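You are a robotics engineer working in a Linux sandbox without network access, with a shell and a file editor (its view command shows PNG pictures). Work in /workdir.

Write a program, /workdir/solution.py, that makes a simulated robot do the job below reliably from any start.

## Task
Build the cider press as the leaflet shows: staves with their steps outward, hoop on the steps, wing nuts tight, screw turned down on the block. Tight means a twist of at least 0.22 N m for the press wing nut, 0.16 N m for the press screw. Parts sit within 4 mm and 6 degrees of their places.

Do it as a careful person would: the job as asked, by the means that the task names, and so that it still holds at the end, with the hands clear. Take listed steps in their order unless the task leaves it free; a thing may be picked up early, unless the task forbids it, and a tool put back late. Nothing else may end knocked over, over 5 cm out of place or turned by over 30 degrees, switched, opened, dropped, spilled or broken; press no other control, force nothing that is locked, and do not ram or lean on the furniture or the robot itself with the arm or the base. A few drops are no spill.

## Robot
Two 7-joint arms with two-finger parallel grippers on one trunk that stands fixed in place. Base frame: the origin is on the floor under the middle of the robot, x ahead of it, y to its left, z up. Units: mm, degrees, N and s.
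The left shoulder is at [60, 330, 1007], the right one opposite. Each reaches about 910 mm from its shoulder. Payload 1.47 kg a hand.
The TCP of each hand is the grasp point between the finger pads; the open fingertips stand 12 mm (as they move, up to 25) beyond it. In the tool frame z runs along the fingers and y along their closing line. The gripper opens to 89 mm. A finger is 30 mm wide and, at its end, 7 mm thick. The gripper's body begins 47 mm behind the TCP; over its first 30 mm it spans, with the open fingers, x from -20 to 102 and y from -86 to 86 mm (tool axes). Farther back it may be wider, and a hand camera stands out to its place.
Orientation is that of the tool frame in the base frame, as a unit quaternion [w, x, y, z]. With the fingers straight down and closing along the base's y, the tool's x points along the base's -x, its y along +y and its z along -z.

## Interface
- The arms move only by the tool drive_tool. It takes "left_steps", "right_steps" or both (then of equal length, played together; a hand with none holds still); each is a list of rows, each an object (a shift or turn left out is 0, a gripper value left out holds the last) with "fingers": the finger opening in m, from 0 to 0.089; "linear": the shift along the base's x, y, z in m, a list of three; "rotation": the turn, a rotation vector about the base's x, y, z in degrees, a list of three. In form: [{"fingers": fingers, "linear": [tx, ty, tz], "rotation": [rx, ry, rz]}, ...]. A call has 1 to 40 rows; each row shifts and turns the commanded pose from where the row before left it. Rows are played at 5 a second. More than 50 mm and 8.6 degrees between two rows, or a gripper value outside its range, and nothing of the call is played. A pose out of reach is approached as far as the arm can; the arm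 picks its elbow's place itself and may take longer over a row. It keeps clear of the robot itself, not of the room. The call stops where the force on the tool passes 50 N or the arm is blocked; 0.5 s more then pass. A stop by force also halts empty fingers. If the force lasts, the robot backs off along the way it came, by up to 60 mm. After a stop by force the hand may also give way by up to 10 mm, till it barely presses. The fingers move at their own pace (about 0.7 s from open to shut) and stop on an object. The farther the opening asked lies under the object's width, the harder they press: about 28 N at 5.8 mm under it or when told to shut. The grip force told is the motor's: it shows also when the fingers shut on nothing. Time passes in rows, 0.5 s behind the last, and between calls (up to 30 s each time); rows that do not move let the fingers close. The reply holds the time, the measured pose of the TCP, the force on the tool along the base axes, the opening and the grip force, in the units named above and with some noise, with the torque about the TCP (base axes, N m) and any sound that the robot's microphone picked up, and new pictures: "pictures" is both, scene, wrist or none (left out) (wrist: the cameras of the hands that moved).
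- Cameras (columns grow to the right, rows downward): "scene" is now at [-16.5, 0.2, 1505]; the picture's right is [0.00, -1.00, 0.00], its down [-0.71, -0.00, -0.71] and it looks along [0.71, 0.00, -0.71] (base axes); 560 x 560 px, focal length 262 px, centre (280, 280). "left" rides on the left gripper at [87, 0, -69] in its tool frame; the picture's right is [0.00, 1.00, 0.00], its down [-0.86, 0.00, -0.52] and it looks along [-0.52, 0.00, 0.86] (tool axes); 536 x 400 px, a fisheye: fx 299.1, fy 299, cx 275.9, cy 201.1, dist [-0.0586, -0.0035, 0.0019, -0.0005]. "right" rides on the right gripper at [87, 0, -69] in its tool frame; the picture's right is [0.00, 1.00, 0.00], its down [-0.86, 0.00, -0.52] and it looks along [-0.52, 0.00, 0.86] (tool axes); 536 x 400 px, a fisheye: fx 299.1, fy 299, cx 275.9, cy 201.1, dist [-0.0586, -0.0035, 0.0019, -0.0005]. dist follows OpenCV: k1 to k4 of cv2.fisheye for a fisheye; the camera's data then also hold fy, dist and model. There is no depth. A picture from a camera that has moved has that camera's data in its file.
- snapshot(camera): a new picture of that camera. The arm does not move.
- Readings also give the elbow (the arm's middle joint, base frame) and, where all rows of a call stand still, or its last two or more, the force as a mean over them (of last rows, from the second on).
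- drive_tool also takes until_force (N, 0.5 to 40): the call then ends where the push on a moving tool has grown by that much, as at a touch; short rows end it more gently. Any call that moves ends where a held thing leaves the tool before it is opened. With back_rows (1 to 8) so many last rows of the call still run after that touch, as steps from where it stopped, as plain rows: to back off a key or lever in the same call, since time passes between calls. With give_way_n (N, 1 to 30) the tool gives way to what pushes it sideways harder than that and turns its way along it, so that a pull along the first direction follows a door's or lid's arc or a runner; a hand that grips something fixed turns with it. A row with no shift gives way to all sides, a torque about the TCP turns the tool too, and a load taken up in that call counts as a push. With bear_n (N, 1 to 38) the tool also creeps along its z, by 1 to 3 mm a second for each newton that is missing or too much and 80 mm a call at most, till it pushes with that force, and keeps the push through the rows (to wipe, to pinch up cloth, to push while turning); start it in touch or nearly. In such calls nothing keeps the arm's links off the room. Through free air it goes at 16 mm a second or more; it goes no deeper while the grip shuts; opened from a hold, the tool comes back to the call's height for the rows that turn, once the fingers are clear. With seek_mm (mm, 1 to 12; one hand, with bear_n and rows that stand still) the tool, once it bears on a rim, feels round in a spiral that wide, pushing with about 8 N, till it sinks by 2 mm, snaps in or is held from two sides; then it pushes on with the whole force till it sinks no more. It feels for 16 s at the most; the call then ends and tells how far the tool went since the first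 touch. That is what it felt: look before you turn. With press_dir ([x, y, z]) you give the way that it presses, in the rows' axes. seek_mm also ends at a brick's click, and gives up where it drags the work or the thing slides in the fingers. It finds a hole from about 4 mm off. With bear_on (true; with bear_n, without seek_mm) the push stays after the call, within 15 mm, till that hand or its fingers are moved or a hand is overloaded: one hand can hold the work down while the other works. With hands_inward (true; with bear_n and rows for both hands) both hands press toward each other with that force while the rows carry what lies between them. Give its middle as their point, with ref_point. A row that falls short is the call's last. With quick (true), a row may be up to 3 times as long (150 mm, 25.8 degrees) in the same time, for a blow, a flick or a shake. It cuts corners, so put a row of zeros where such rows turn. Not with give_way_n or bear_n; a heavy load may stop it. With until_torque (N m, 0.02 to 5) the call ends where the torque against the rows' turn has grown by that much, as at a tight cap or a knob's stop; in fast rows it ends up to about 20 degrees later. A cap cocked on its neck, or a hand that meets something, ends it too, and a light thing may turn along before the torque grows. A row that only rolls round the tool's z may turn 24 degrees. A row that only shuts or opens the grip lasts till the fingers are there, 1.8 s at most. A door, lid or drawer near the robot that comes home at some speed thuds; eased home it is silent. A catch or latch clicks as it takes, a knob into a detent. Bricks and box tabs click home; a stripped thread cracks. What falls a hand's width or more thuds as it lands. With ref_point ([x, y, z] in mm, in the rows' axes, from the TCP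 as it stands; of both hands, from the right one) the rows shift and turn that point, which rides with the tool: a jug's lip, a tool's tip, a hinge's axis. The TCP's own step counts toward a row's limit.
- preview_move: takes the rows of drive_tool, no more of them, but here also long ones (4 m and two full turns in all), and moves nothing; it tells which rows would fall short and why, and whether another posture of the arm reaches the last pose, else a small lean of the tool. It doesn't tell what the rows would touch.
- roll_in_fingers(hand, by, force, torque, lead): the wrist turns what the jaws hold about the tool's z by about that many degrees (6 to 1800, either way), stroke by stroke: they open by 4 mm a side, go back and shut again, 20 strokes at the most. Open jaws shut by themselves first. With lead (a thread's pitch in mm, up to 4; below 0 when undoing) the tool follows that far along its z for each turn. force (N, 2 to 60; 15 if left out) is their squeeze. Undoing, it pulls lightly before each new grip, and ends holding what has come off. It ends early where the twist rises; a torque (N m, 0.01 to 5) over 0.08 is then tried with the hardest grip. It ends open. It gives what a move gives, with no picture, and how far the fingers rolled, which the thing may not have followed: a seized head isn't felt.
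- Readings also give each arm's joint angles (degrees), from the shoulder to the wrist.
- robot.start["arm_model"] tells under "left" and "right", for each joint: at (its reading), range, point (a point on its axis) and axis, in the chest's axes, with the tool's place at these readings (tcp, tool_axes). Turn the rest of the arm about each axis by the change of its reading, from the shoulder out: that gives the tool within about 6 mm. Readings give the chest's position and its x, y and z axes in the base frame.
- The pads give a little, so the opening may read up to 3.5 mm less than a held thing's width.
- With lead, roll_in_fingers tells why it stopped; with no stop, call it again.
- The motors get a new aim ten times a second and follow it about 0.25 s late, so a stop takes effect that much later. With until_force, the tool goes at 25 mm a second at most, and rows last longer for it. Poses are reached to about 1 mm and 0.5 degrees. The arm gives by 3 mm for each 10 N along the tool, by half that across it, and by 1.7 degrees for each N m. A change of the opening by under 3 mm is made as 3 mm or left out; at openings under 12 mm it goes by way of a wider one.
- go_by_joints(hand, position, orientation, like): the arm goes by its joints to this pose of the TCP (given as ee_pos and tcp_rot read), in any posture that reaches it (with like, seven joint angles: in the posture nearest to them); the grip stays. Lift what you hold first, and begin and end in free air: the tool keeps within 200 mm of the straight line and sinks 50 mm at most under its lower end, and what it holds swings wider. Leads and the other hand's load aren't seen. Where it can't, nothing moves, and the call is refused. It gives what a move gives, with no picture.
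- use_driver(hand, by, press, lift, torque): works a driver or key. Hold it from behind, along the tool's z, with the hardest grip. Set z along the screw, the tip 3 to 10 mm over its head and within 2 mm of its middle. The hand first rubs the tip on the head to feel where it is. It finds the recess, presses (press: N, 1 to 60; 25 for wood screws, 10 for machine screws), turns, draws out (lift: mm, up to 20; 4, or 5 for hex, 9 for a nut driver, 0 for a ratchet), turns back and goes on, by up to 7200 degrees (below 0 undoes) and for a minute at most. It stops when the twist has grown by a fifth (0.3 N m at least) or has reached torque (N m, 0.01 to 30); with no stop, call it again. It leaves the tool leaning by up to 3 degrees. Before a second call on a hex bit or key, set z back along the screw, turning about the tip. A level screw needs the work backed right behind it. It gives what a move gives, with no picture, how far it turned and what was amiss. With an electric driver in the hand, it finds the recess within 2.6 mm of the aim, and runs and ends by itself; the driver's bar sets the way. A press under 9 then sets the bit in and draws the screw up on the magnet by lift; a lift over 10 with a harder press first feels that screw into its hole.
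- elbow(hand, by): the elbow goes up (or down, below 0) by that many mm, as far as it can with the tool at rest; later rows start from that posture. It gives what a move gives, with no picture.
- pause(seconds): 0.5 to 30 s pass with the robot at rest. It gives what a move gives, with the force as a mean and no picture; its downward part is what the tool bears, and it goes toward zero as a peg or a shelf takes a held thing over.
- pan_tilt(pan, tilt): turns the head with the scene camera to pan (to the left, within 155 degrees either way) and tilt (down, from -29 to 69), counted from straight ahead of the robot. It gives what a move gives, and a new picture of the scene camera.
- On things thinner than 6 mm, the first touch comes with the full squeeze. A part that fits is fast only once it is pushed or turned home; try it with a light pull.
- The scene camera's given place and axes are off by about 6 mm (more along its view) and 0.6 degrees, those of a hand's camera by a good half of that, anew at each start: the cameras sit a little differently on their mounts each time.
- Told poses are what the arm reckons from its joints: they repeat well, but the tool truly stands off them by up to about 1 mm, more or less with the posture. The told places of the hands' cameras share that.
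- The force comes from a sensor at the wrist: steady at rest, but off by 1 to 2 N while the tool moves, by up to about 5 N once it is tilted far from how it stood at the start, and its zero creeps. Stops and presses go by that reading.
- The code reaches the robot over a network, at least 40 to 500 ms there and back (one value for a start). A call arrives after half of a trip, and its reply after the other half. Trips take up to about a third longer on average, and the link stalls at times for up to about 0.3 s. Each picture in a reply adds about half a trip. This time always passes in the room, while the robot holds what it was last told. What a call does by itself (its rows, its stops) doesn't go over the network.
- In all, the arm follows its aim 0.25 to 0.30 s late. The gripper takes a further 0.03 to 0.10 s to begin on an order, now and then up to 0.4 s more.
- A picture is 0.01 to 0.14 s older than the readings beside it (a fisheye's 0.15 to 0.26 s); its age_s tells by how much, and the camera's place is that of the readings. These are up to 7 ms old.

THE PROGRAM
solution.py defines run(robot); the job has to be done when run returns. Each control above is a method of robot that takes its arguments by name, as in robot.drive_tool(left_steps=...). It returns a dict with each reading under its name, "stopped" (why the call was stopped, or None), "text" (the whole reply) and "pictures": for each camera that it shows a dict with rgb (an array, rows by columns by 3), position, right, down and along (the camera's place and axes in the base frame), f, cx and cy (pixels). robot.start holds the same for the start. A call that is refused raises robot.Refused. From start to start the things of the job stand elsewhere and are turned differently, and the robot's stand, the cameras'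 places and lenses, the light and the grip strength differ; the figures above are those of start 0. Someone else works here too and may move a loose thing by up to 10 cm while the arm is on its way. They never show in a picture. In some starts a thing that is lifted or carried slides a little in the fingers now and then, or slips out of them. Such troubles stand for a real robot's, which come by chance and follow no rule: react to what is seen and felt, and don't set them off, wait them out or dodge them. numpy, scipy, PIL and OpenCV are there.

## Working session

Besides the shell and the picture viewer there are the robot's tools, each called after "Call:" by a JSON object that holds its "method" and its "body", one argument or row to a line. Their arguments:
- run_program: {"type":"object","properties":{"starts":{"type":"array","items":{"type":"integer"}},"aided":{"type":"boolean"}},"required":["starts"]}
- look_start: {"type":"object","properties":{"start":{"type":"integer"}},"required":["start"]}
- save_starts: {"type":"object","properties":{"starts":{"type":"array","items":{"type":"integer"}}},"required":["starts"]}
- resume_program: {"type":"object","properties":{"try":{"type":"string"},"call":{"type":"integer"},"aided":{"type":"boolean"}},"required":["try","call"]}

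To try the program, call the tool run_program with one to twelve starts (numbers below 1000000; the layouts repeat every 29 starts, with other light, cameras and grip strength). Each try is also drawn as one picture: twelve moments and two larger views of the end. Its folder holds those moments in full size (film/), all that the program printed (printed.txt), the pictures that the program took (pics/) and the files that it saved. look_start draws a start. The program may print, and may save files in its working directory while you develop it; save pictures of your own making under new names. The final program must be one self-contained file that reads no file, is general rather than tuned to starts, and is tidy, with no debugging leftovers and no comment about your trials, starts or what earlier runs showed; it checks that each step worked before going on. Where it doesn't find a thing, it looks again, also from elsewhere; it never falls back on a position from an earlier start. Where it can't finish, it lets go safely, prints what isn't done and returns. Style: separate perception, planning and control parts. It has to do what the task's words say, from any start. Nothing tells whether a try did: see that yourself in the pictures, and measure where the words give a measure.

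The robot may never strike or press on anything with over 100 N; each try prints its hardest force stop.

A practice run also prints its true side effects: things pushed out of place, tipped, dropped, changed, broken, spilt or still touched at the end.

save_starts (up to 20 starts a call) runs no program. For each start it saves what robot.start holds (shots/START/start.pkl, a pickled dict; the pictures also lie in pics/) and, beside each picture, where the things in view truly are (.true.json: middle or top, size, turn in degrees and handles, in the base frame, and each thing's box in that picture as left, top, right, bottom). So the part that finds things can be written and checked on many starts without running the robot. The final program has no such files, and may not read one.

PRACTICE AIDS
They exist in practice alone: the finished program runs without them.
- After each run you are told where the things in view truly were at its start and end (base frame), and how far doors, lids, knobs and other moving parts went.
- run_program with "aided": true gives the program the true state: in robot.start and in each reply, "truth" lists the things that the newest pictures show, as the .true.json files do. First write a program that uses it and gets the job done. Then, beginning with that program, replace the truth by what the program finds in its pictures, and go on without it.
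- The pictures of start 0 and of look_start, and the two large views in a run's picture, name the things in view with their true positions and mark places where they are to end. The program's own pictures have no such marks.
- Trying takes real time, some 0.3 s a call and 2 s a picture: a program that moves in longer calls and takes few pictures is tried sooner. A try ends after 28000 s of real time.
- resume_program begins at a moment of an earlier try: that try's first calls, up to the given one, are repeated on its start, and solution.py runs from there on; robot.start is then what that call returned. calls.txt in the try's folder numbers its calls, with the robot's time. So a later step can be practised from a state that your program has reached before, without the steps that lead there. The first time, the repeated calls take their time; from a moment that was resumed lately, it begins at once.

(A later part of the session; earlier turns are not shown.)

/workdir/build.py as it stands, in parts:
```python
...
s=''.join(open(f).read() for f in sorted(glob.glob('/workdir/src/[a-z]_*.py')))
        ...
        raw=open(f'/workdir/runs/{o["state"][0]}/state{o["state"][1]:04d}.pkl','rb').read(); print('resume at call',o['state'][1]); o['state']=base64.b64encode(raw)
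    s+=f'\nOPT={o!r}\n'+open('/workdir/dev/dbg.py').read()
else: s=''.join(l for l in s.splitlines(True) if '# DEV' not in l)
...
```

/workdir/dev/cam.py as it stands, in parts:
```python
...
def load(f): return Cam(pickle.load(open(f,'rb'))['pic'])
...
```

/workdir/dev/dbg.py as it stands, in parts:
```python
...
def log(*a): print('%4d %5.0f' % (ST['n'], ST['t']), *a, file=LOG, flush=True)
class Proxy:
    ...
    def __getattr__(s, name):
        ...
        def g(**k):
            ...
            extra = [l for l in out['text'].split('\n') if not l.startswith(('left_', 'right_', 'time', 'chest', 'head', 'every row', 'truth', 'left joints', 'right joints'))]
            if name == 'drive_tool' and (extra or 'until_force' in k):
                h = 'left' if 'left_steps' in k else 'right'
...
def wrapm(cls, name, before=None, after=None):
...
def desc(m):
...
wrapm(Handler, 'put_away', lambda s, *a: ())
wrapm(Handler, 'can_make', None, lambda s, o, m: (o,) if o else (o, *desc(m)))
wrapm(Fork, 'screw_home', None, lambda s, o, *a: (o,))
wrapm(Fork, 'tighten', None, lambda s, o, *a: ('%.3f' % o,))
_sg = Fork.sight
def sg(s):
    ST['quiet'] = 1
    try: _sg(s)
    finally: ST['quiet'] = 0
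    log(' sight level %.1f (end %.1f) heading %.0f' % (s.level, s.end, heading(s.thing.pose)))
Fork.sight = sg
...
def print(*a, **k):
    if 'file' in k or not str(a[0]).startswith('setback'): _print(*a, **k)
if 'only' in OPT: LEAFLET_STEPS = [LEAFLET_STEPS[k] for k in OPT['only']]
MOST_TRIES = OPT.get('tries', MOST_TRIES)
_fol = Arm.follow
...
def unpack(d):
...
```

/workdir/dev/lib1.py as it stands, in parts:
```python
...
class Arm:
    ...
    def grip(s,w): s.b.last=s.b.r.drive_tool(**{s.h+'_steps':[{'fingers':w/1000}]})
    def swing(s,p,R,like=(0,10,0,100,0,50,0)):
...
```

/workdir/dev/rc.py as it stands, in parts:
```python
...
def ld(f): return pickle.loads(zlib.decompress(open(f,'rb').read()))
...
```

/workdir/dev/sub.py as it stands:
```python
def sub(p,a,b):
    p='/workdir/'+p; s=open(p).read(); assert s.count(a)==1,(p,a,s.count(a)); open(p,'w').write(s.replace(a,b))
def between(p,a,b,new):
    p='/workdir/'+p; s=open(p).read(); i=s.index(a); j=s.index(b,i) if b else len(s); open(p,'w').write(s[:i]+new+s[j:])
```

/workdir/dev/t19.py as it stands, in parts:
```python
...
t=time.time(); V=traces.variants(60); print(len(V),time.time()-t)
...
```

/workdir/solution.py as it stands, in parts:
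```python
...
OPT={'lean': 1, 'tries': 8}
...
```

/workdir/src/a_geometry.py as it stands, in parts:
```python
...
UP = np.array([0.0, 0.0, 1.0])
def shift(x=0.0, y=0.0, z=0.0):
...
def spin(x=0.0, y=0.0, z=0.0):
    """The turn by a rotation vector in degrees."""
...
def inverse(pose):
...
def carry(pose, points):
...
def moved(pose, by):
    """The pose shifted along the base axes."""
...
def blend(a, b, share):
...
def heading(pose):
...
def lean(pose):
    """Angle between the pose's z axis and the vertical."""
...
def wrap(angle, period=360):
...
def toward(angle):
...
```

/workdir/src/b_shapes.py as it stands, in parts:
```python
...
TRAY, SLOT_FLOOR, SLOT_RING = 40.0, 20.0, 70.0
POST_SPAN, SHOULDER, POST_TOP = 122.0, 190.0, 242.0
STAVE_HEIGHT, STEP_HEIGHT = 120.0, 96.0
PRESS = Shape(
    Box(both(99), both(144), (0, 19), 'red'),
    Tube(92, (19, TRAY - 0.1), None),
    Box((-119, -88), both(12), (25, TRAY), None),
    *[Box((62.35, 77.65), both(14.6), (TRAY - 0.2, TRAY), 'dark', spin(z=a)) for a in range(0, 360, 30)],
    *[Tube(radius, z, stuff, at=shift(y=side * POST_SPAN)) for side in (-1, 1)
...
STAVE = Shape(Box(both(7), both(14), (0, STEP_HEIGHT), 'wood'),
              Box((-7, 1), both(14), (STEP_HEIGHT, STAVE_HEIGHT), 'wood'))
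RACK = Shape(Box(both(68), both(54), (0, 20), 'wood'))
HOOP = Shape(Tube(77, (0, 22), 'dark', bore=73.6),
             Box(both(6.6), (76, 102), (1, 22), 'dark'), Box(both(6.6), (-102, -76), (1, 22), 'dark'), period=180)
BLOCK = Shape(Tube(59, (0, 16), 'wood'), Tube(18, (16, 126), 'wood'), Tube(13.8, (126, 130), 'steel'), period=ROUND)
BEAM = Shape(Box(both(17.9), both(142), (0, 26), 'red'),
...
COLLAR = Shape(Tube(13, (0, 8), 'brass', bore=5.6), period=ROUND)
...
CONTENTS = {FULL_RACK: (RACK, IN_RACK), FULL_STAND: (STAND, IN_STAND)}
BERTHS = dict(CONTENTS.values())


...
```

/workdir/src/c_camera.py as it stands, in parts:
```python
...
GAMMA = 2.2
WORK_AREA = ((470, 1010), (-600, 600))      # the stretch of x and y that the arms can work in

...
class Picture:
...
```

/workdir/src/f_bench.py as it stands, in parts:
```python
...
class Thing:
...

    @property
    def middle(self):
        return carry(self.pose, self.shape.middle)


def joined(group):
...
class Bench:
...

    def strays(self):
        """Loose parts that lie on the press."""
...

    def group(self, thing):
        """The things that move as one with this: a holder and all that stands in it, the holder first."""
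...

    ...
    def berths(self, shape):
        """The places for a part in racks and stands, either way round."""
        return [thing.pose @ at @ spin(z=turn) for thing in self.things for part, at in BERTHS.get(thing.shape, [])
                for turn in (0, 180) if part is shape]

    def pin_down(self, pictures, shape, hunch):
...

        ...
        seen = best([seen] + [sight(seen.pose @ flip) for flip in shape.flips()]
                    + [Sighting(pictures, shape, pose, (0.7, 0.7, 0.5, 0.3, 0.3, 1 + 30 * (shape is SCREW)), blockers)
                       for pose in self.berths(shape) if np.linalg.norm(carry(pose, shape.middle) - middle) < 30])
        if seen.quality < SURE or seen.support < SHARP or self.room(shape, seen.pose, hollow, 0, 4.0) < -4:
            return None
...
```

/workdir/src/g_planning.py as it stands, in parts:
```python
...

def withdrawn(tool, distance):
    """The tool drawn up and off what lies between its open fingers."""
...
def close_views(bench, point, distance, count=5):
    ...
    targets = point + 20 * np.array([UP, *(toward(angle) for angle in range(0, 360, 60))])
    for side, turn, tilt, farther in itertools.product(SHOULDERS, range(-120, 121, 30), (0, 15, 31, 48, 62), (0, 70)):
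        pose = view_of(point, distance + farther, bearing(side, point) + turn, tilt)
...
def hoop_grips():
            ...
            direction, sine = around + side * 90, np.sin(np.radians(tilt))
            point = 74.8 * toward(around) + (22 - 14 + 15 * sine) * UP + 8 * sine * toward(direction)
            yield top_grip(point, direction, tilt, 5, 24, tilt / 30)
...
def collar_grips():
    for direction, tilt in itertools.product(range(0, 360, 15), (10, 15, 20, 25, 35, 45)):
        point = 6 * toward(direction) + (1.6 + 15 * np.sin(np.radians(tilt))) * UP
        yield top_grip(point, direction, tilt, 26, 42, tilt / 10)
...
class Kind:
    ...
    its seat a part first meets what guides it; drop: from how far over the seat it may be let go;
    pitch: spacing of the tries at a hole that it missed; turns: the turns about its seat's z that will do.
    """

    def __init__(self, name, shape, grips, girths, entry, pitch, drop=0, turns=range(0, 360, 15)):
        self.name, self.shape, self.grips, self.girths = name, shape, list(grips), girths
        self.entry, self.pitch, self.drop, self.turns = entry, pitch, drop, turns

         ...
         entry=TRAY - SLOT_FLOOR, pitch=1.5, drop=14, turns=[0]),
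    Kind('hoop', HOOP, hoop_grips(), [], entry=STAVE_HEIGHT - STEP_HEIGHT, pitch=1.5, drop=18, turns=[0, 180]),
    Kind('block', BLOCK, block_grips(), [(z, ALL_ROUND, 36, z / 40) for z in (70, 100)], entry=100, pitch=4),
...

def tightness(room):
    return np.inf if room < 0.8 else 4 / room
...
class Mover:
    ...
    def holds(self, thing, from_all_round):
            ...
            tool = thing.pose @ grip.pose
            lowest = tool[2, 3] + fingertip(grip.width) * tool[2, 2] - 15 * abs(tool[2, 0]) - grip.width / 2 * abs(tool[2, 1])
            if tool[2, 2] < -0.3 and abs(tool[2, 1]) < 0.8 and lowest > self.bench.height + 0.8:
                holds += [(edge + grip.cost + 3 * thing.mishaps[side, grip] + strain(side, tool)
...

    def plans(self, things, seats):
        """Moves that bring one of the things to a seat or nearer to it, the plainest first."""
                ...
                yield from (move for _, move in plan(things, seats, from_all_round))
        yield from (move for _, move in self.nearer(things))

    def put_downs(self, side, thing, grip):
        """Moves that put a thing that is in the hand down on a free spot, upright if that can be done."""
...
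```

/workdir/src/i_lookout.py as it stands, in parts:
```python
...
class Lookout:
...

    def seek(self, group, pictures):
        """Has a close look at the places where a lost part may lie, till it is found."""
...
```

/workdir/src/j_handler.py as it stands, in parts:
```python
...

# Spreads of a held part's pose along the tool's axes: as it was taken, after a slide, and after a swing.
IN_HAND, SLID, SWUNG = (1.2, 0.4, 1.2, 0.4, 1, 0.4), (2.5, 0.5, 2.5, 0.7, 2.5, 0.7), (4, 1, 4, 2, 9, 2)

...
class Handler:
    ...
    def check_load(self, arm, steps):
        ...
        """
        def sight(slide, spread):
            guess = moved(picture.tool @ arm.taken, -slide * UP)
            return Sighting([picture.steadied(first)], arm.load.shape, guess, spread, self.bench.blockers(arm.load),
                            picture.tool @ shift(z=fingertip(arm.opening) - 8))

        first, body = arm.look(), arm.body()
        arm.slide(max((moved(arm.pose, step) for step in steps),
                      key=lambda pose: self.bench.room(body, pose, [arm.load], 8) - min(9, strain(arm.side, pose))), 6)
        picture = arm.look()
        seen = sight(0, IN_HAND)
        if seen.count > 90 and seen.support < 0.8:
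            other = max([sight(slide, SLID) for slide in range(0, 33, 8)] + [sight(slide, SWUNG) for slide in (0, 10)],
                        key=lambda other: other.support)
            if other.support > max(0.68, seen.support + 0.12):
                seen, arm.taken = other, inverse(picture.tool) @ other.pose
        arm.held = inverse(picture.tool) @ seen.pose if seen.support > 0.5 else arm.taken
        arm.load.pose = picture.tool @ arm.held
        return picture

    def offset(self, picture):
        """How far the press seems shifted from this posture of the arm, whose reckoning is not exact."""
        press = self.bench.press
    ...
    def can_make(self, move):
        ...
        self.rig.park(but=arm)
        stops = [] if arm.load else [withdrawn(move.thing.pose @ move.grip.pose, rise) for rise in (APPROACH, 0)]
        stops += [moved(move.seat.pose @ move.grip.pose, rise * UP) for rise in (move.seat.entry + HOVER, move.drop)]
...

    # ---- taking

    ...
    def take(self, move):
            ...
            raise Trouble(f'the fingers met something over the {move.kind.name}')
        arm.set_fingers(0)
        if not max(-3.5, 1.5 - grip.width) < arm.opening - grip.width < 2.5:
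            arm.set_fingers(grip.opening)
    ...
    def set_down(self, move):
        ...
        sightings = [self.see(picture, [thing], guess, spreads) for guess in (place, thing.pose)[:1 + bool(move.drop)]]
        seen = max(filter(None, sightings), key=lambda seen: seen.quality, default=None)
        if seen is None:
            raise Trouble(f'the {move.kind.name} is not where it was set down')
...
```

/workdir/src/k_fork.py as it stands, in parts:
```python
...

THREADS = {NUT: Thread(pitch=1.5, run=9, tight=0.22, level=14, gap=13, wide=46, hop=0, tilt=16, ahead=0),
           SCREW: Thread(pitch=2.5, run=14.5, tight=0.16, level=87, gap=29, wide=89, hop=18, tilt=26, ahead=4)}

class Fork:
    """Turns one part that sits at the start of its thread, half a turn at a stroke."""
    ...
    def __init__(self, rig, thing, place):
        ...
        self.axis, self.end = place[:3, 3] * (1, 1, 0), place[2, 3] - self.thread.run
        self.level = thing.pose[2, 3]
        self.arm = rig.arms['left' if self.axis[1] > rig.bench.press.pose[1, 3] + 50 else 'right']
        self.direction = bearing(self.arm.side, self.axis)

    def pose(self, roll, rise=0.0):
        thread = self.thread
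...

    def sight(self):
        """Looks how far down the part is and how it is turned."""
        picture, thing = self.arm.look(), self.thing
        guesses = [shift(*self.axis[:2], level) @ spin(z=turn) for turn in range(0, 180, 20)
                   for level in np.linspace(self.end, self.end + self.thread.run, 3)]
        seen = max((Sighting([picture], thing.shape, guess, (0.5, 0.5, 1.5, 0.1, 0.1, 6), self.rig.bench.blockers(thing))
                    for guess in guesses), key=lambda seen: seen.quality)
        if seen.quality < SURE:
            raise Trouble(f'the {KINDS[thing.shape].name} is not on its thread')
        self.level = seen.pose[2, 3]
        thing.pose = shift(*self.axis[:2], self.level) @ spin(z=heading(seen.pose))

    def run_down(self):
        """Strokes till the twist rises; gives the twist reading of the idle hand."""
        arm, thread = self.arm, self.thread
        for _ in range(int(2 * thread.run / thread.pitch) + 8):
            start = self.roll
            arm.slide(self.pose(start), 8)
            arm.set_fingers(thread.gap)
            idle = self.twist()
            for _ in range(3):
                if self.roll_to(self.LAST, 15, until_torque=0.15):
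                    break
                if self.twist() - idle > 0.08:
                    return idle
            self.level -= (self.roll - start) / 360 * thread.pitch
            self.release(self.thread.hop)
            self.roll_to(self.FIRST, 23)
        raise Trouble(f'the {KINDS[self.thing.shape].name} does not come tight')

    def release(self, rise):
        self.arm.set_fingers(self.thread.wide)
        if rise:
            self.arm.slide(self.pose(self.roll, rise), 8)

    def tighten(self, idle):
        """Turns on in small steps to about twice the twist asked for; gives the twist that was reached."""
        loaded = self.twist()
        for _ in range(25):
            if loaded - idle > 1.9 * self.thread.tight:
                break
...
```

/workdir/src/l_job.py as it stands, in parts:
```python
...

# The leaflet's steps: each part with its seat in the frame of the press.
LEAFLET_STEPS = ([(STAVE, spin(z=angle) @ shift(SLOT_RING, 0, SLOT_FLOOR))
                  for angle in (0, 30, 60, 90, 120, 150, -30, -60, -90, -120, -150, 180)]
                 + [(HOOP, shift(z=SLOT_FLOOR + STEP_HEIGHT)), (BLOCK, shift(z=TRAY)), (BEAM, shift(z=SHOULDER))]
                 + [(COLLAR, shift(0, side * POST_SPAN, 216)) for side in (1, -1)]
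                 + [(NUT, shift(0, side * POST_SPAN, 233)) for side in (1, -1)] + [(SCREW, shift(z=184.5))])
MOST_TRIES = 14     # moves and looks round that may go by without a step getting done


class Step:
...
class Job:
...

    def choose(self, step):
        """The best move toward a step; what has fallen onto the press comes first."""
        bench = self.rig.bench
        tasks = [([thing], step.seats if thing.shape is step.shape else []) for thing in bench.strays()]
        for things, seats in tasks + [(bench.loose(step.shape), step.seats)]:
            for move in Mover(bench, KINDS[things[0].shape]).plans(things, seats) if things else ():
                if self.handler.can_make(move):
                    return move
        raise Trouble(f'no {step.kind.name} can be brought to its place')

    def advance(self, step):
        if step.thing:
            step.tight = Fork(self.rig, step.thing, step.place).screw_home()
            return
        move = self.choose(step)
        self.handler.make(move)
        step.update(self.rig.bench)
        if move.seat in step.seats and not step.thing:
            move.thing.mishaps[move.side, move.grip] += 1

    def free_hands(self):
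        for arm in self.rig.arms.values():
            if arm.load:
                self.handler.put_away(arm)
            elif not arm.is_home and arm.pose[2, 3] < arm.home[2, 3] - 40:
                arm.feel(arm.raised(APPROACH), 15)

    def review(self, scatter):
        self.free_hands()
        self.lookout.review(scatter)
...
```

View /workdir/v/a.png

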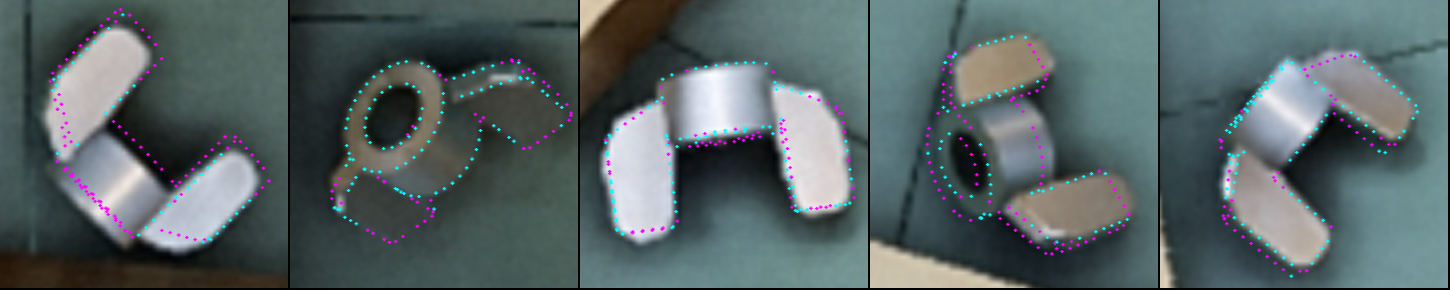

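```bash
cd /workdir && cat > /tmp/e.py <<'EOF'
exec(open('/workdir/dev/sub.py').read())
F='src/f_bench.py'
sub('src/c_camera.py','WORK_AREA = ((470, 1010), (-600, 600))','WORK_AREA = ((492, 1010), (-600, 600))')
sub(F,"if seen.quality < SURE or seen.support < SHARP or","if seen.quality < SURE / 2 or seen.support < SHARP or")
sub(F,'''        """The places for a part in racks and stands, either way round."""
        return [thing.pose @ at @ spin(z=turn) for thing in self.things for part, at in BERTHS.get(thing.shape, [])
                for turn in (0, 180) if part is shape]
''','''        """The places for a part in racks, stands and the press, turned in the ways that they allow."""
        turns = range(0, 180, 30) if shape in (NUT, SCREW) else (0, 180)
        return [thing.pose @ at @ spin(z=turn) for thing in self.things for part, at in BERTHS.get(thing.shape, [])
                for turn in turns if part is shape]
''')
sub(F,"(0.7, 0.7, 0.5, 0.3, 0.3, 1 + 30 * (shape is SCREW))","(0.7, 0.7, 0.5, 0.3, 0.3, 1 + 10 * (shape in (NUT, SCREW)))")
B='src/b_shapes.py'
sub(B,'''BERTHS = dict(CONTENTS.values())
''','''
# The leaflet's steps: each part with its seat in the frame of the press.
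LEAFLET_STEPS = ([(STAVE, spin(z=angle) @ shift(SLOT_RING, 0, SLOT_FLOOR))
                  for angle in (0, 30, 60, 90, 120, 150, -30, -60, -90, -120, -150, 180)]
                 + [(HOOP, shift(z=SLOT_FLOOR + STEP_HEIGHT)), (BLOCK, shift(z=TRAY)), (BEAM, shift(z=SHOULDER))]
                 + [(COLLAR, shift(0, side * POST_SPAN, 216)) for side in (1, -1)]
                 + [(NUT, shift(0, side * POST_SPAN, 233)) for side in (1, -1)] + [(SCREW, shift(z=184.5))])
BERTHS = {RACK: IN_RACK, STAND: IN_STAND, PRESS: LEAFLET_STEPS}
''')
L='src/l_job.py'
between(L,"# The leaflet's steps","MOST_TRIES","")
between(L,'''    def choose(self, step):''','''    def free_hands''','''    def choose(self, step):
        """The best move toward a step; what has fallen onto the press comes first."""
        def seats_for(things):
            others = [thing for thing in bench.things if thing in things or thing not in strays]
            free = bench.apart(carry(step.place, step.shape.skin()), others, 2) > 1
            return step.seats if free and things[0].shape is step.shape else []

        bench, strays = self.rig.bench, self.rig.bench.strays()
        parts = [thing for thing in bench.loose(step.shape) if thing not in strays]
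        for things in [[thing] for thing in strays] + ([parts] if parts and seats_for(parts) else []):
            for move in Mover(bench, KINDS[things[0].shape]).plans(things, seats_for(things)):
                if self.handler.can_make(move):
                    return move
        raise Trouble(f'no {step.kind.name} can be brought to its place')

    def advance(self, step):
        if step.thing:
            step.tight = Fork(self.rig, step.thing, step.place).screw_home()
            return
        move = self.choose(step)
        self.handler.make(move)
        step.update(self.rig.bench)
        if isinstance(move, Push):
            raise Trouble(f'the {move.kind.name} had to be pushed out into the open')
        if move.seat in step.seats and not step.thing:
            move.thing.mishaps[move.side, move.grip] += 1
            raise Trouble(f'the {step.kind.name} does not sit in its place')

''')
I='src/i_lookout.py'
between(I,'    def seek(',None,'''    def seek(self, group, pictures, hunches):
        """Has a close look at the places where a lost part may lie, and tells whether it was found."""
        bench, shape = self.rig.bench, group[0].shape
        for hunch in hunches:
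            middle, close = carry(hunch, shape.middle), []
            with contextlib.suppress(Trouble):
                close = self.visit(close_views(bench, middle, 170 + shape.size))
            wide = sorted(pictures, key=lambda picture: np.linalg.norm(picture.project(middle) - picture.centre))
            seen = bench.pin_down(close + wide[:max(0, 4 - len(close))], shape, hunch)
            if seen:
                bench.restore(group, seen.pose)
                return True
        return False

    def review(self, scatter):
        """Looks the whole table over, follows what has moved and searches for what is lost."""
        bench, pictures = self.rig.bench, self.look_round(scatter)
        for thing in [thing for thing in bench.things[1:] if thing.shape not in KINDS]:
            bench.check(pictures, bench.group(thing))
        bench.take_stock(pictures, [group for group in bench.lost if group[0].shape not in KINDS])
        for thing in [thing for thing in bench.things if thing.shape in KINDS]:
            bench.check(pictures, [thing])
        for thing in bench.strays():
            bench.lose([thing])
        for group in [group for group in bench.lost if group[0].shape in KINDS]:
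            if not (bench.on_press(group[0]) and self.seek(group, pictures, [group[0].pose])):
                self.seek(group, pictures, bench.hunches(pictures, group[0])[:3])
''')
between(F,'    def strays(self):','    def group(','''    def on_press(self, thing):
        points = carry(inverse(self.press.pose) @ thing.pose, thing.shape.skin())
        return (np.abs(points[:, :2]) < PRESS.pieces[0].half[:2] - 5).all(1).any()

    def strays(self):
        """Loose parts that lie on the press."""
        return [thing for shape in KINDS for thing in self.loose(shape) if self.on_press(thing)]

''')
G='src/g_planning.py'
sub(G,"(0, 15, 31, 48, 62), (0, 70)):","(0, 15, 31, 48, 62), (0, 70, 150)):")
sub(G,"8 * sine * toward(direction)","16 * sine * toward(direction)")
sub(G,'''    for direction, tilt in itertools.product(range(0, 360, 15), (10, 15, 20, 25, 35, 45)):
        point = 6 * toward(direction)''','''    for direction, tilt in itertools.product(range(0, 360, 15), (10, 15, 20, 25, 35, 45)):
        point = (15 * np.cos(np.radians(tilt)) - 6) * toward(direction)''')
sub(G,'''def withdrawn(tool, distance):''','''def lowest_tip(tool, opening):
    """The height of the lowest corner of the fingertips."""
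    return tool[2, 3] + fingertip(opening) * tool[2, 2] - 15 * abs(tool[2, 0]) - opening / 2 * abs(tool[2, 1])


def withdrawn(tool, distance):''')
sub(G,'''            lowest = tool[2, 3] + fingertip(grip.width) * tool[2, 2] - 15 * abs(tool[2, 0]) - grip.width / 2 * abs(tool[2, 1])
            if tool[2, 2] < -0.3 and abs(tool[2, 1]) < 0.8 and lowest > self.bench.height + 0.8:''','''            if tool[2, 2] < -0.3 and abs(tool[2, 1]) < 0.8 and lowest_tip(tool, grip.width) > self.bench.height + 0.8:''')
sub(G,'''pitch: spacing of the tries at a hole that it missed; turns: the turns about its seat's z that will do.
    """

    def __init__(self, name, shape, grips, girths, entry, pitch, drop=0, turns=range(0, 360, 15)):''','''pitch: spacing of the tries at a hole that it missed; turns: the turns about its seat's z that will do;
    play: by how many degrees it may swing sideways as the jaws shut.
    """

    def __init__(self, name, shape, grips, girths, entry, pitch, drop=0, turns=range(0, 360, 15), play=0.4):''')
sub(G,"self.entry, self.pitch, self.drop, self.turns = entry, pitch, drop, turns","self.entry, self.pitch, self.drop, self.turns, self.play = entry, pitch, drop, turns, play")
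sub(G,"pitch=1.5, drop=18, turns=[0, 180]),","pitch=1.5, drop=18, turns=[0, 180], play=2.5),")
sub(G,'''def tightness(room):''','''class Push:
    """One arm pushes a thing along with its shut fingertips, from one pose of the tool to another."""

    def __init__(self, side, thing, start, end):
        self.side, self.thing, self.start, self.end = side, thing, start, end
        self.kind = KINDS[thing.shape]


def tightness(room):''')
sub(G,'''    def plans(self, things, seats):''','''    def shoves(self, thing):
        """Level shifts of a thing that nothing is in the way of; the cheap ones end near the robot, in the open."""
        skin, bench = carry(thing.pose, thing.shape.skin(4.0)), self.bench
        least = min(bench.apart(skin, [thing], 1), 1) - 2
        for angle, length in itertools.product(range(0, 360, 15), (35, 70)):
            by = length * toward(angle)
            x, y = (thing.middle + by)[:2]
            if (x > min(thing.middle[0], FREE_AREA[0][0] + 30) and abs(y) < max(abs(thing.middle[1]), FREE_AREA[1][1])
                    and all(bench.apart(skin + share * by, [thing], 1) > least for share in np.linspace(0.2, 1, 5))):
                yield max(0, x - 700) / 25 + max(0, WELL_IN - x) / 40 + (40 - bench.apart(skin + by, [thing], 40)) / 10, by

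    def pushes(self, thing, count=4):
        """Pushes for a thing that cannot be taken where it lies."""
        def true_cost(choice):
            rough, push = choice
            rooms = [self.bench.fine_room(whole_hand(0), withdrawn(push.start, rise)) for rise in (0, APPROACH / 2, APPROACH)]
            rooms += [self.room(0, blend(push.start, push.end, share), thing) for share in (0.25, 0.5, 0.75, 1)]
            return rough + tightness(min(rooms))

        skin, choices = carry(thing.pose, thing.shape.skin(3.0)), []
        floor = max(skin[:, 2].min(), self.bench.height) + 2.5
        dice = np.random.default_rng(sum(thing.mishaps.values()))
        for (cost, by), aside in itertools.product(list(self.shoves(thing)), (0, -0.6, 0.6)):
            ahead, across = by / np.linalg.norm(by), np.cross(UP, by) / np.linalg.norm(by)
            line = (skin - thing.middle) @ across
            lane = skin[np.abs(line - aside * line.max()) < 8]
            touch = lane[(lane @ ahead).argmin()] * (1, 1, 0) if len(lane) else None
            for side, turn, tilt in itertools.product(SHOULDERS, range(-90, 91, 30), (0, 25, 45, 56)) if len(lane) else ():
                tool = aimed(bearing(side, touch) + turn, tilt)
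                corner = carry(tool, [-15 * (tilt > 0), 0, fingertip(0)])
                end = moved(tool, touch + floor * UP - corner + by - 5 * ahead)
                for back in (10, 25):
                    start = moved(end, -by - back * ahead)
                    rough = (cost + 2 * abs(aside) + tilt / 60 + dice.random() + strain(side, start)
                             + strain(side, withdrawn(start, APPROACH)) + strain(side, end))
                    choices.append((rough, (rough, Push(side, thing, start, end))))
        return [(cost, push) for cost, (_, push) in cheapest(choices, true_cost, count)]

    def plans(self, things, seats):''')
sub(G,'''        yield from (move for _, move in self.nearer(things))
''','''        yield from (move for _, move in self.nearer(things))
        yield from (push for thing in things if not thing.holder for _, push in self.pushes(thing))
''')
J='src/j_handler.py'
sub(J,'''# Spreads of a held part's pose along the tool's axes: as it was taken, after a slide, and after a swing.
IN_HAND, SLID, SWUNG = (1.2, 0.4, 1.2, 0.4, 1, 0.4), (2.5, 0.5, 2.5, 0.7, 2.5, 0.7), (4, 1, 4, 2, 9, 2)''','''# Spreads of a held part's pose along the tool's axes: as it was taken, after a slide, and after a swing.
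IN_HAND, SLID, SWUNG = (1.2, 0.4, 1.2, 0.4, 1, 0.4), (2.5, 0.5, 2.5, 0.7, 2.5, 0.7), (4, 1, 4, 2, 9, 2)''')
between(J,'''        def sight(slide, spread):''','''    def offset(''','''        def sight(slide, spread):
            guess, play = moved(picture.tool @ arm.taken, -slide * UP), KINDS[arm.load.shape].play
            return Sighting([picture.steadied(first)], arm.load.shape, guess, np.maximum(spread, (0, 0, 0, play, 0, play)),
                            self.bench.blockers(arm.load), picture.tool @ shift(z=fingertip(arm.opening) - 8))

        first, body = arm.look(), arm.body()
        arm.slide(max((moved(arm.pose, step) for step in steps),
                      key=lambda pose: self.bench.room(body, pose, [arm.load], 8) - min(9, strain(arm.side, pose))), 6)
        picture = arm.look()
        seen = sight(0, IN_HAND)
        if seen.count > 90 and seen.support < 0.8:
            other = max([sight(slide, SLID) for slide in range(0, 33, 8)] + [sight(slide, SWUNG) for slide in (0, 10)],
                        key=lambda other: other.support)
            if other.support > max(0.68, seen.support + 0.12):
                seen, arm.taken = other, inverse(picture.tool) @ other.pose
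        clear = seen.count > 90 and seen.support > (0.6 if seen.count > 135 else 0.75)
        arm.held = inverse(picture.tool) @ seen.pose if clear else arm.taken
        arm.load.pose = picture.tool @ arm.held
        return picture

''')
between(J,'''        stops = [] if arm.load else''','''    # ---- taking''','''        if isinstance(move, Push):
            stops = [withdrawn(move.start, APPROACH), move.start, move.end]
        else:
            stops = [] if arm.load else [withdrawn(move.thing.pose @ move.grip.pose, rise) for rise in (APPROACH, 0)]
            stops += [moved(move.seat.pose @ move.grip.pose, rise * UP) for rise in (move.seat.entry + HOVER, move.drop)]
        return arm.reaches(waypoints([arm.state] + [state_of(move.side, stop) for stop in stops]))

    def make(self, move):
        if isinstance(move, Push):
            return self.push(move)
        try:
            self.take(move)
            self.set_down(move)
        except Trouble:
            move.thing.mishaps[move.side, move.grip] += 1
            raise

    def push(self, push):
        arm = self.rig.arms[push.side]
        push.thing.mishaps[push.side, push] += 1
        self.rig.go(arm, withdrawn(push.start, APPROACH), 0)
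        if arm.feel(push.start):
            arm.feel(push.end, 9)
            relocate([push.thing], moved(push.thing.pose, 0.7 * (arm.pose - push.start)[:3, 3]))
            arm.slide(blend(arm.pose, push.start, 0.1))

''')
sub(J,'''        arm.set_fingers(0)
        if not max(''','''        if lowest_tip(tool, grip.width) < self.bench.height + 3:
            arm.feel(moved(arm.pose, -6 * UP), 2.5, 1)
            arm.slide(moved(arm.pose, (fingertip(grip.width) - fingertip(grip.opening) + 0.6) * UP))
        arm.set_fingers(0)
        if not max(''')
sub(J,'''        seen = max(filter(None, sightings), key=lambda seen: seen.quality, default=None)
''','''        seen = max((seen for seen in sightings if seen and seen.pose[2, 3] > place[2, 3] - 2.8),
                   key=lambda seen: seen.quality, default=None)
''')
K='src/k_fork.py'
between(K,'THREADS = ','class Fork','''THREADS = {NUT: Thread(pitch=1.5, run=9, tight=0.22, level=9.5, gap=21, wide=52, hop=0, tilt=16, ahead=1),
           SCREW: Thread(pitch=2.5, run=11.5, tight=0.16, level=87, gap=29, wide=89, hop=18, tilt=26, ahead=4)}


''')
between(K,'    def sight(self):',None,'''    def sight(self):
        """Looks how the part is turned; gives the level at which it is seen."""
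        picture, thing = self.arm.look(), self.thing
        guesses = [shift(*self.axis[:2], level) @ spin(z=turn) for turn in range(0, 180, 20)
                   for level in np.linspace(self.end, self.end + self.thread.run, 3)]
        seen = max((Sighting([picture], thing.shape, guess, (0.5, 0.5, 1.5, 0.1, 0.1, 6), self.rig.bench.blockers(thing))
                    for guess in guesses), key=lambda seen: seen.quality)
        if seen.quality < SURE:
            raise Trouble(f'the {KINDS[thing.shape].name} is not on its thread')
        level = np.clip(max(self.level, self.end), seen.pose[2, 3] - 3, seen.pose[2, 3] + 3)
        thing.pose = shift(*self.axis[:2], level) @ spin(z=heading(seen.pose))

    def stroke(self, idle):
        """Turns the part as far as the wrist goes; tells whether it ran freely."""
        start = self.roll
        for _ in range(3):
            free = self.roll_to(self.LAST, 7, until_torque=0.12)
            if free or self.twist() - idle > 0.07:
                break
        turn = self.roll - start
        self.thing.pose = self.thing.pose @ shift(z=-turn / 360 * self.thread.pitch) @ spin(z=-turn)
        return free

    def run_down(self):
        """Strokes till the part no longer runs freely; gives the twist reading of the idle hand."""
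        arm, thread = self.arm, self.thread
        for _ in range(int(2 * thread.run / thread.pitch) + 8):
            arm.slide(self.pose(self.roll), 8)
            arm.set_fingers(thread.gap)
            idle = self.twist()
            if not self.stroke(idle):
                break
            self.release(thread.hop)
            self.roll_to(self.FIRST, 23)
        return idle

    def release(self, rise):
        self.arm.set_fingers(self.thread.wide)
        if rise:
            self.arm.slide(self.pose(self.roll, rise), 8)

    def tighten(self, idle):
        """Turns on in small steps to well over the twist asked for; gives the twist that was reached."""
        most = loaded = self.twist()
        while self.thread.tight * 1.7 > loaded - idle > most - idle - 0.1 and self.roll < self.LAST + 35:
            if not self.roll_to(self.roll + 2, 3) or abs(self.arm.opening - self.thread.gap) > 12:
                break
            loaded = self.twist()
            most = max(most, loaded)
        self.roll_to(self.roll - 10, 3)
        return most - self.twist()

    def screw_home(self):
        """Tells whether the part ended tight and all the way down."""
        self.rig.go(self.arm, self.pose(10, self.CLEAR), self.thread.wide)
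        self.sight()
        self.rig.go(self.arm, self.pose(10 + wrap(self.direction - heading(self.thing.pose) - 10, 180), self.CLEAR))
        twist = self.tighten(self.run_down())
        self.release(self.CLEAR)
        self.sight()
        return twist > 1.3 * self.thread.tight and self.level < self.end + 3
''')
sub(K,'''        self.level = thing.pose[2, 3]
''','')
sub(K,'''    def pose(self, roll, rise=0.0):''','''    @property
    def level(self):
        return self.thing.pose[2, 3]

    def pose(self, roll, rise=0.0):''')
sub(K,'"""Looks how the part is turned; gives the level at which it is seen."""','"""Looks how the part is turned, and whether it is about as far down as the strokes should have brought it."""')
D='dev/dbg.py'
sub(D,"wrapm(Handler, 'can_make', None, lambda s, o, m: (o,) if o else (o, *desc(m)))","wrapm(Handler, 'can_make', None, lambda s, o, m: (o,) if o or isinstance(m, Push) else (o, *desc(m)))\nwrapm(Handler, 'push', lambda s, p: (p.side, p.thing.middle, state_of(p.side, p.start).round(), state_of(p.side, p.end).round()))")
sub(D,"if name == 'drive_tool' and (extra or 'until_force' in k):","if name == 'drive_tool' and (extra or 'until_force' in k or ST.get('fork')):")
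sub(D,"wrapm(Fork, 'tighten', None,","""_ti = Fork.tighten
def ti(s, idle):
    ST['fork'] = 1; log('   idle %.2f roll %.0f' % (idle, s.roll))
    try: return _ti(s, idle)
    finally: ST['fork'] = 0
Fork.tighten = ti
wrapm(Fork, 'tighten', None,""")
sub(D,"""    try: _sg(s)
""","""    before = s.level
    try: _sg(s)
""")
sub(D,"log(' sight level %.1f (end %.1f) heading %.0f' % (s.level,","log(' sight level %.1f > %.1f (end %.1f) heading %.0f' % (before, s.level,")
sub(D,"if 'only' in OPT: LEAFLET_STEPS = [LEAFLET_STEPS[k] for k in OPT['only']]","if 'only' in OPT: LEAFLET_STEPS = [LEAFLET_STEPS[k] for k in OPT['only']]")
EOF
python3 /tmp/e.py && ./build.py && cat > dev/t22.py <<'EOF'
# plans from a saved state
exec(open('/workdir/dev/rc.py').read())
b=unpack(ld(sys.argv[1])['bench']); sh=globals()[sys.argv[2]]; k=int(sys.argv[3])
seats=[Seat(b.press.pose@LEAFLET_STEPS[k][1]@spin(z=t),KINDS[sh].entry) for t in KINDS[sh].turns]
th=b.loose(sh); print([(t.middle.round(),round(lean(t.pose)),round(heading(t.pose))) for t in th]); t=time.time()
for m in itertools.islice(Mover(b,KINDS[sh]).plans(th,seats),4):
    if isinstance(m,Push): print('push',m.side,state_of(m.side,m.start).round(),state_of(m.side,m.end).round(),round(time.time()-t))
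    else: print('move',m.side,state_of(m.side,m.thing.pose@m.grip.pose).round(),state_of(m.side,m.seat.pose@m.grip.pose).round(),m.grip.width,m.seat.entry,round(time.time()-t))
EOF
ls runs/022_start4/state* | tail -2; ls runs/022_start3/state* | tail -1; python3 dev/t22.py runs/022_start4/state0995.pkl NUT 18; python3 dev/t22.py runs/022_start3/state0714.pkl STAVE 11
```

```text
runs/022_start4/state0940.pkl
runs/022_start4/state0995.pkl
runs/022_start3/state0751.pkl
[(array([ 647., -307.,  748.]), 117, 132)]
push right [ 673. -297.  771.  -87.  -25.   -1.] [ 604. -337.  771.  -87.  -25.   -1.] 49
push right [ 677. -302.  771.  -57.  -21.  -13.] [ 600. -323.  771.  -57.  -21.  -13.] 49
push right [ 674. -301.  771.  -88.  -25.   -1.] [ 605. -341.  771.  -88.  -25.   -1.] 49
push right [ 613. -297.  771.  -87.  -25.   -1.] [ 652. -319.  771.  -87.  -25.   -1.] 49
[(array([ 883., -112.,  746.]), 90, 146)]
push right [ 803. -169.  769.   12.   12.  -55.] [ 861. -154.  769.   12.   12.  -55.] 16
push right [ 818. -165.  769.   12.   12.  -55.] [ 861. -154.  769.   12.   12.  -55.] 16
push right [ 823. -164.  771.   12.   10.  -44.] [ 866. -153.  771.   12.   10.  -44.] 16
push right [ 808. -168.  771.   12.   10.  -44.] [ 866. -153.  771.   12.   10.  -44.] 16
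```

```bash
cd /workdir && cat > /tmp/e.py <<'EOF'
exec(open('/workdir/dev/sub.py').read())
G='src/g_planning.py'
sub(G,'''            if (x > min(thing.middle[0], FREE_AREA[0][0] + 30) and abs(y) < max(abs(thing.middle[1]), FREE_AREA[1][1])
''','''            if (min(thing.middle[0], FREE_AREA[0][0] + 30) < x < max(thing.middle[0], FREE_AREA[0][1])
                    and abs(y) < max(abs(thing.middle[1]), FREE_AREA[1][1])
''')
EOF
python3 /tmp/e.py && ./build.py dbg "lean=1,tries=8,only=[13,14,15,16,17,18,19]"
```

```text
(no output)
```

Call:
{"method": "run_program", "body": {
  "starts": [0,2,4,6],
  "aided": true
}}

```text
start 0: the program ran to its end; ended at 918 s after 468 calls; force stops 0; side effects: none; picture: runs/023_start0/film.png
truly, at the start (base frame, mm): oak stave middle [565.0, 287.0, 806.0], turned -88.0 degrees; oak stave middle [611.0, 289.0, 806.0], turned -88.0 degrees; oak stave middle [657.0, 291.0, 806.0], turned -88.0 degrees; oak stave middle [567.0, 235.0, 806.0], turned -88.0 degrees; oak stave middle [613.0, 237.0, 806.0], turned -88.0 degrees; oak stave middle [659.0, 239.0, 806.0], turned -88.0 degrees; oak stave middle [574.0, -208.0, 806.0], turned -89.0 degrees; oak stave middle [620.0, -208.0, 806.0], turned -89.0 degrees; oak stave middle [666.0, -207.0, 806.0], turned -89.0 degrees; oak stave middle [575.0, -260.0, 806.0], turned -89.0 degrees; oak stave middle [621.0, -260.0, 806.0], turned -89.0 degrees; oak stave middle [667.0, -259.0, 806.0], turned -89.0 degrees; basket hoop middle [781.0, 311.0, 751.0], turned -91.0 degrees; pressing block middle [862.0, -224.0, 805.0], turned -91.0 degrees; crossbeam middle [570.0, 22.0, 753.0], turned -96.0 degrees; brass collar middle [678.0, 446.0, 744.0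], turned -93.0 degrees
truly, at the end (base frame, mm): oak stave middle [565.0, 287.0, 806.0], turned -88.0 degrees; oak stave middle [611.0, 289.0, 806.0], turned -88.0 degrees; oak stave middle [657.0, 291.0, 806.0], turned -88.0 degrees; oak stave middle [567.0, 235.0, 806.0], turned -88.0 degrees; oak stave middle [613.0, 237.0, 806.0], turned -88.0 degrees; oak stave middle [659.0, 239.0, 806.0], turned -88.0 degrees; oak stave middle [574.0, -208.0, 806.0], turned -89.0 degrees; oak stave middle [620.0, -208.0, 806.0], turned -89.0 degrees; oak stave middle [666.0, -207.0, 806.0], turned -89.0 degrees; oak stave middle [575.0, -260.0, 806.0], turned -89.0 degrees; oak stave middle [621.0, -260.0, 806.0], turned -89.0 degrees; oak stave middle [667.0, -259.0, 806.0], turned -89.0 degrees; basket hoop middle [781.0, 311.0, 751.0], turned -91.0 degrees; pressing block middle [746.0, 11.0, 845.0], turned -92.0 degrees; crossbeam middle [745.0, 11.0, 943.0], turned 90.0 degrees; brass collar middle [745.0, 131.0, 960.0], turned 143.0 degrees
not done: wing nut, screw
['18:fingers missed the wing nut', '18:wing nut is no longer where it', '18:wing nut is no longer where it', '18:wing nut is no longer where it']

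start 2: the program ran to its end; ended at 1113 s after 616 calls; force stops 0; side effects: none; picture: runs/023_start2/film.png
truly, at the start (base frame, mm): oak stave middle [546.0, 299.0, 806.0], turned -95.0 degrees; oak stave middle [592.0, 295.0, 806.0], turned -95.0 degrees; oak stave middle [638.0, 291.0, 806.0], turned -95.0 degrees; oak stave middle [541.0, 247.0, 806.0], turned -95.0 degrees; oak stave middle [587.0, 243.0, 806.0], turned -95.0 degrees; oak stave middle [633.0, 239.0, 806.0], turned -95.0 degrees; oak stave middle [593.0, -214.0, 806.0], turned -96.0 degrees; oak stave middle [639.0, -219.0, 806.0], turned -96.0 degrees; oak stave middle [685.0, -223.0, 806.0], turned -96.0 degrees; oak stave middle [588.0, -266.0, 806.0], turned -96.0 degrees; oak stave middle [634.0, -270.0, 806.0], turned -96.0 degrees; oak stave middle [680.0, -275.0, 806.0], turned -96.0 degrees; basket hoop middle [760.0, 316.0, 751.0], turned -93.0 degrees; pressing block middle [806.0, -237.0, 805.0], turned -90.0 degrees; crossbeam middle [577.0, -10.0, 753.0], turned -98.0 degrees; brass collar middle [576.0, 405.0, 744.0], turned -73.0 degrees
truly, at the end (base frame, mm): oak stave middle [546.0, 299.0, 806.0], turned -95.0 degrees; oak stave middle [592.0, 295.0, 806.0], turned -95.0 degrees; oak stave middle [638.0, 291.0, 806.0], turned -95.0 degrees; oak stave middle [541.0, 247.0, 806.0], turned -95.0 degrees; oak stave middle [587.0, 243.0, 806.0], turned -95.0 degrees; oak stave middle [633.0, 239.0, 806.0], turned -95.0 degrees; oak stave middle [593.0, -214.0, 806.0], turned -96.0 degrees; oak stave middle [639.0, -219.0, 806.0], turned -96.0 degrees; oak stave middle [685.0, -223.0, 806.0], turned -96.0 degrees; oak stave middle [588.0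, -266.0, 806.0], turned -96.0 degrees; oak stave middle [634.0, -270.0, 806.0], turned -96.0 degrees; oak stave middle [680.0, -275.0, 806.0], turned -96.0 degrees; basket hoop middle [760.0, 316.0, 751.0], turned -93.0 degrees; pressing block middle [745.0, 9.0, 845.0], turned -71.0 degrees; crossbeam middle [745.0, 10.0, 943.0], turned -90.0 degrees; brass collar middle [745.0, 131.0, 960.0], turned -128.0 degrees
the press is built
[]

start 4: the program ran to its end; ended at 1237 s after 661 calls; force stops 0; side effects: none; picture: runs/023_start4/film.png
truly, at the start (base frame, mm): oak stave middle [575.0, 274.0, 806.0], turned -85.0 degrees; oak stave middle [621.0, 279.0, 806.0], turned -85.0 degrees; oak stave middle [667.0, 283.0, 806.0], turned -85.0 degrees; oak stave middle [580.0, 223.0, 806.0], turned -85.0 degrees; oak stave middle [626.0, 227.0, 806.0], turned -85.0 degrees; oak stave middle [671.0, 231.0, 806.0], turned -85.0 degrees; oak stave middle [590.0, -198.0, 806.0], turned -94.0 degrees; oak stave middle [636.0, -201.0, 806.0], turned -94.0 degrees; oak stave middle [682.0, -204.0, 806.0], turned -94.0 degrees; oak stave middle [587.0, -250.0, 806.0], turned -94.0 degrees; oak stave middle [633.0, -253.0, 806.0], turned -94.0 degrees; oak stave middle [679.0, -256.0, 806.0], turned -94.0 degrees; basket hoop middle [795.0, 297.0, 751.0], turned -90.0 degrees; pressing block middle [819.0, -245.0, 805.0], turned -90.0 degrees; crossbeam middle [569.0, 20.0, 753.0], turned -77.0 degrees; brass collar middle [669.0, 440.0, 744.0], turned -57.0 degrees
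truly, at the end (base frame, mm): oak stave middle [575.0, 274.0, 806.0], turned -85.0 degrees; oak stave middle [621.0, 279.0, 806.0], turned -85.0 degrees; oak stave middle [667.0, 283.0, 806.0], turned -85.0 degrees; oak stave middle [580.0, 223.0, 806.0], turned -85.0 degrees; oak stave middle [626.0, 227.0, 806.0], turned -85.0 degrees; oak stave middle [671.0, 231.0, 806.0], turned -85.0 degrees; oak stave middle [590.0, -198.0, 806.0], turned -94.0 degrees; oak stave middle [636.0, -201.0, 806.0], turned -94.0 degrees; oak stave middle [682.0, -204.0, 806.0], turned -94.0 degrees; oak stave middle [587.0, -250.0, 806.0], turned -94.0 degrees; oak stave middle [633.0, -253.0, 806.0], turned -94.0 degrees; oak stave middle [679.0, -256.0, 806.0], turned -94.0 degrees; basket hoop middle [795.0, 297.0, 751.0], turned -90.0 degrees; pressing block middle [746.0, 9.0, 845.0], turned -32.0 degrees; crossbeam middle [745.0, 10.0, 943.0], turned -90.0 degrees; brass collar middle [746.0, 132.0, 960.0], turned -102.0 degrees
the press is built
['13:block is no longer where it wa']

start 6: the program ran to its end; ended at 1387 s after 727 calls; force stops 0; side effects: none; picture: runs/023_start6/film.png
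truly, at the start (base frame, mm): oak stave middle [565.0, 287.0, 806.0], turned -109.0 degrees; oak stave middle [608.0, 272.0, 806.0], turned -109.0 degrees; oak stave middle [652.0, 257.0, 806.0], turned -109.0 degrees; oak stave middle [548.0, 237.0, 806.0], turned -109.0 degrees; oak stave middle [592.0, 223.0, 806.0], turned -109.0 degrees; oak stave middle [635.0, 208.0, 806.0], turned -109.0 degrees; oak stave middle [558.0, -206.0, 806.0], turned -105.0 degrees; oak stave middle [603.0, -218.0, 806.0], turned -105.0 degrees; oak stave middle [647.0, -229.0, 806.0], turned -105.0 degrees; oak stave middle [545.0, -256.0, 806.0], turned -105.0 degrees; oak stave middle [589.0, -268.0, 806.0], turned -105.0 degrees; oak stave middle [634.0, -280.0, 806.0], turned -105.0 degrees; basket hoop middle [851.0, 314.0, 751.0], turned -79.0 degrees; pressing block middle [782.0, -247.0, 805.0], turned -96.0 degrees; crossbeam middle [584.0, 11.0, 753.0], turned -100.0 degrees; brass collar middle [534.0, 402.0, 744.0], turned -77.0 degrees
truly, at the end (base frame, mm): oak stave middle [565.0, 287.0, 806.0], turned -109.0 degrees; oak stave middle [608.0, 272.0, 806.0], turned -109.0 degrees; oak stave middle [652.0, 257.0, 806.0], turned -109.0 degrees; oak stave middle [548.0, 237.0, 806.0], turned -109.0 degrees; oak stave middle [592.0, 223.0, 806.0], turned -109.0 degrees; oak stave middle [635.0, 208.0, 806.0], turned -109.0 degrees; oak stave middle [558.0, -206.0, 806.0], turned -105.0 degrees; oak stave middle [603.0, -218.0, 806.0], turned -105.0 degrees; oak stave middle [647.0, -229.0, 806.0], turned -105.0 degrees; oak stave middle [545.0, -256.0, 806.0], turned -105.0 degrees; oak stave middle [589.0, -268.0, 806.0], turned -105.0 degrees; oak stave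 middle [634.0, -280.0, 806.0], turned -105.0 degrees; basket hoop middle [851.0, 314.0, 751.0], turned -79.0 degrees; pressing block middle [744.0, 10.0, 845.0], turned -65.0 degrees; crossbeam middle [745.0, 10.0, 943.0], turned 90.0 degrees; brass collar middle [746.0, 132.0, 960.0], turned -128.0 degrees
the press is built
['17:fingers missed the wing nut', '17:left arm fell short']
```

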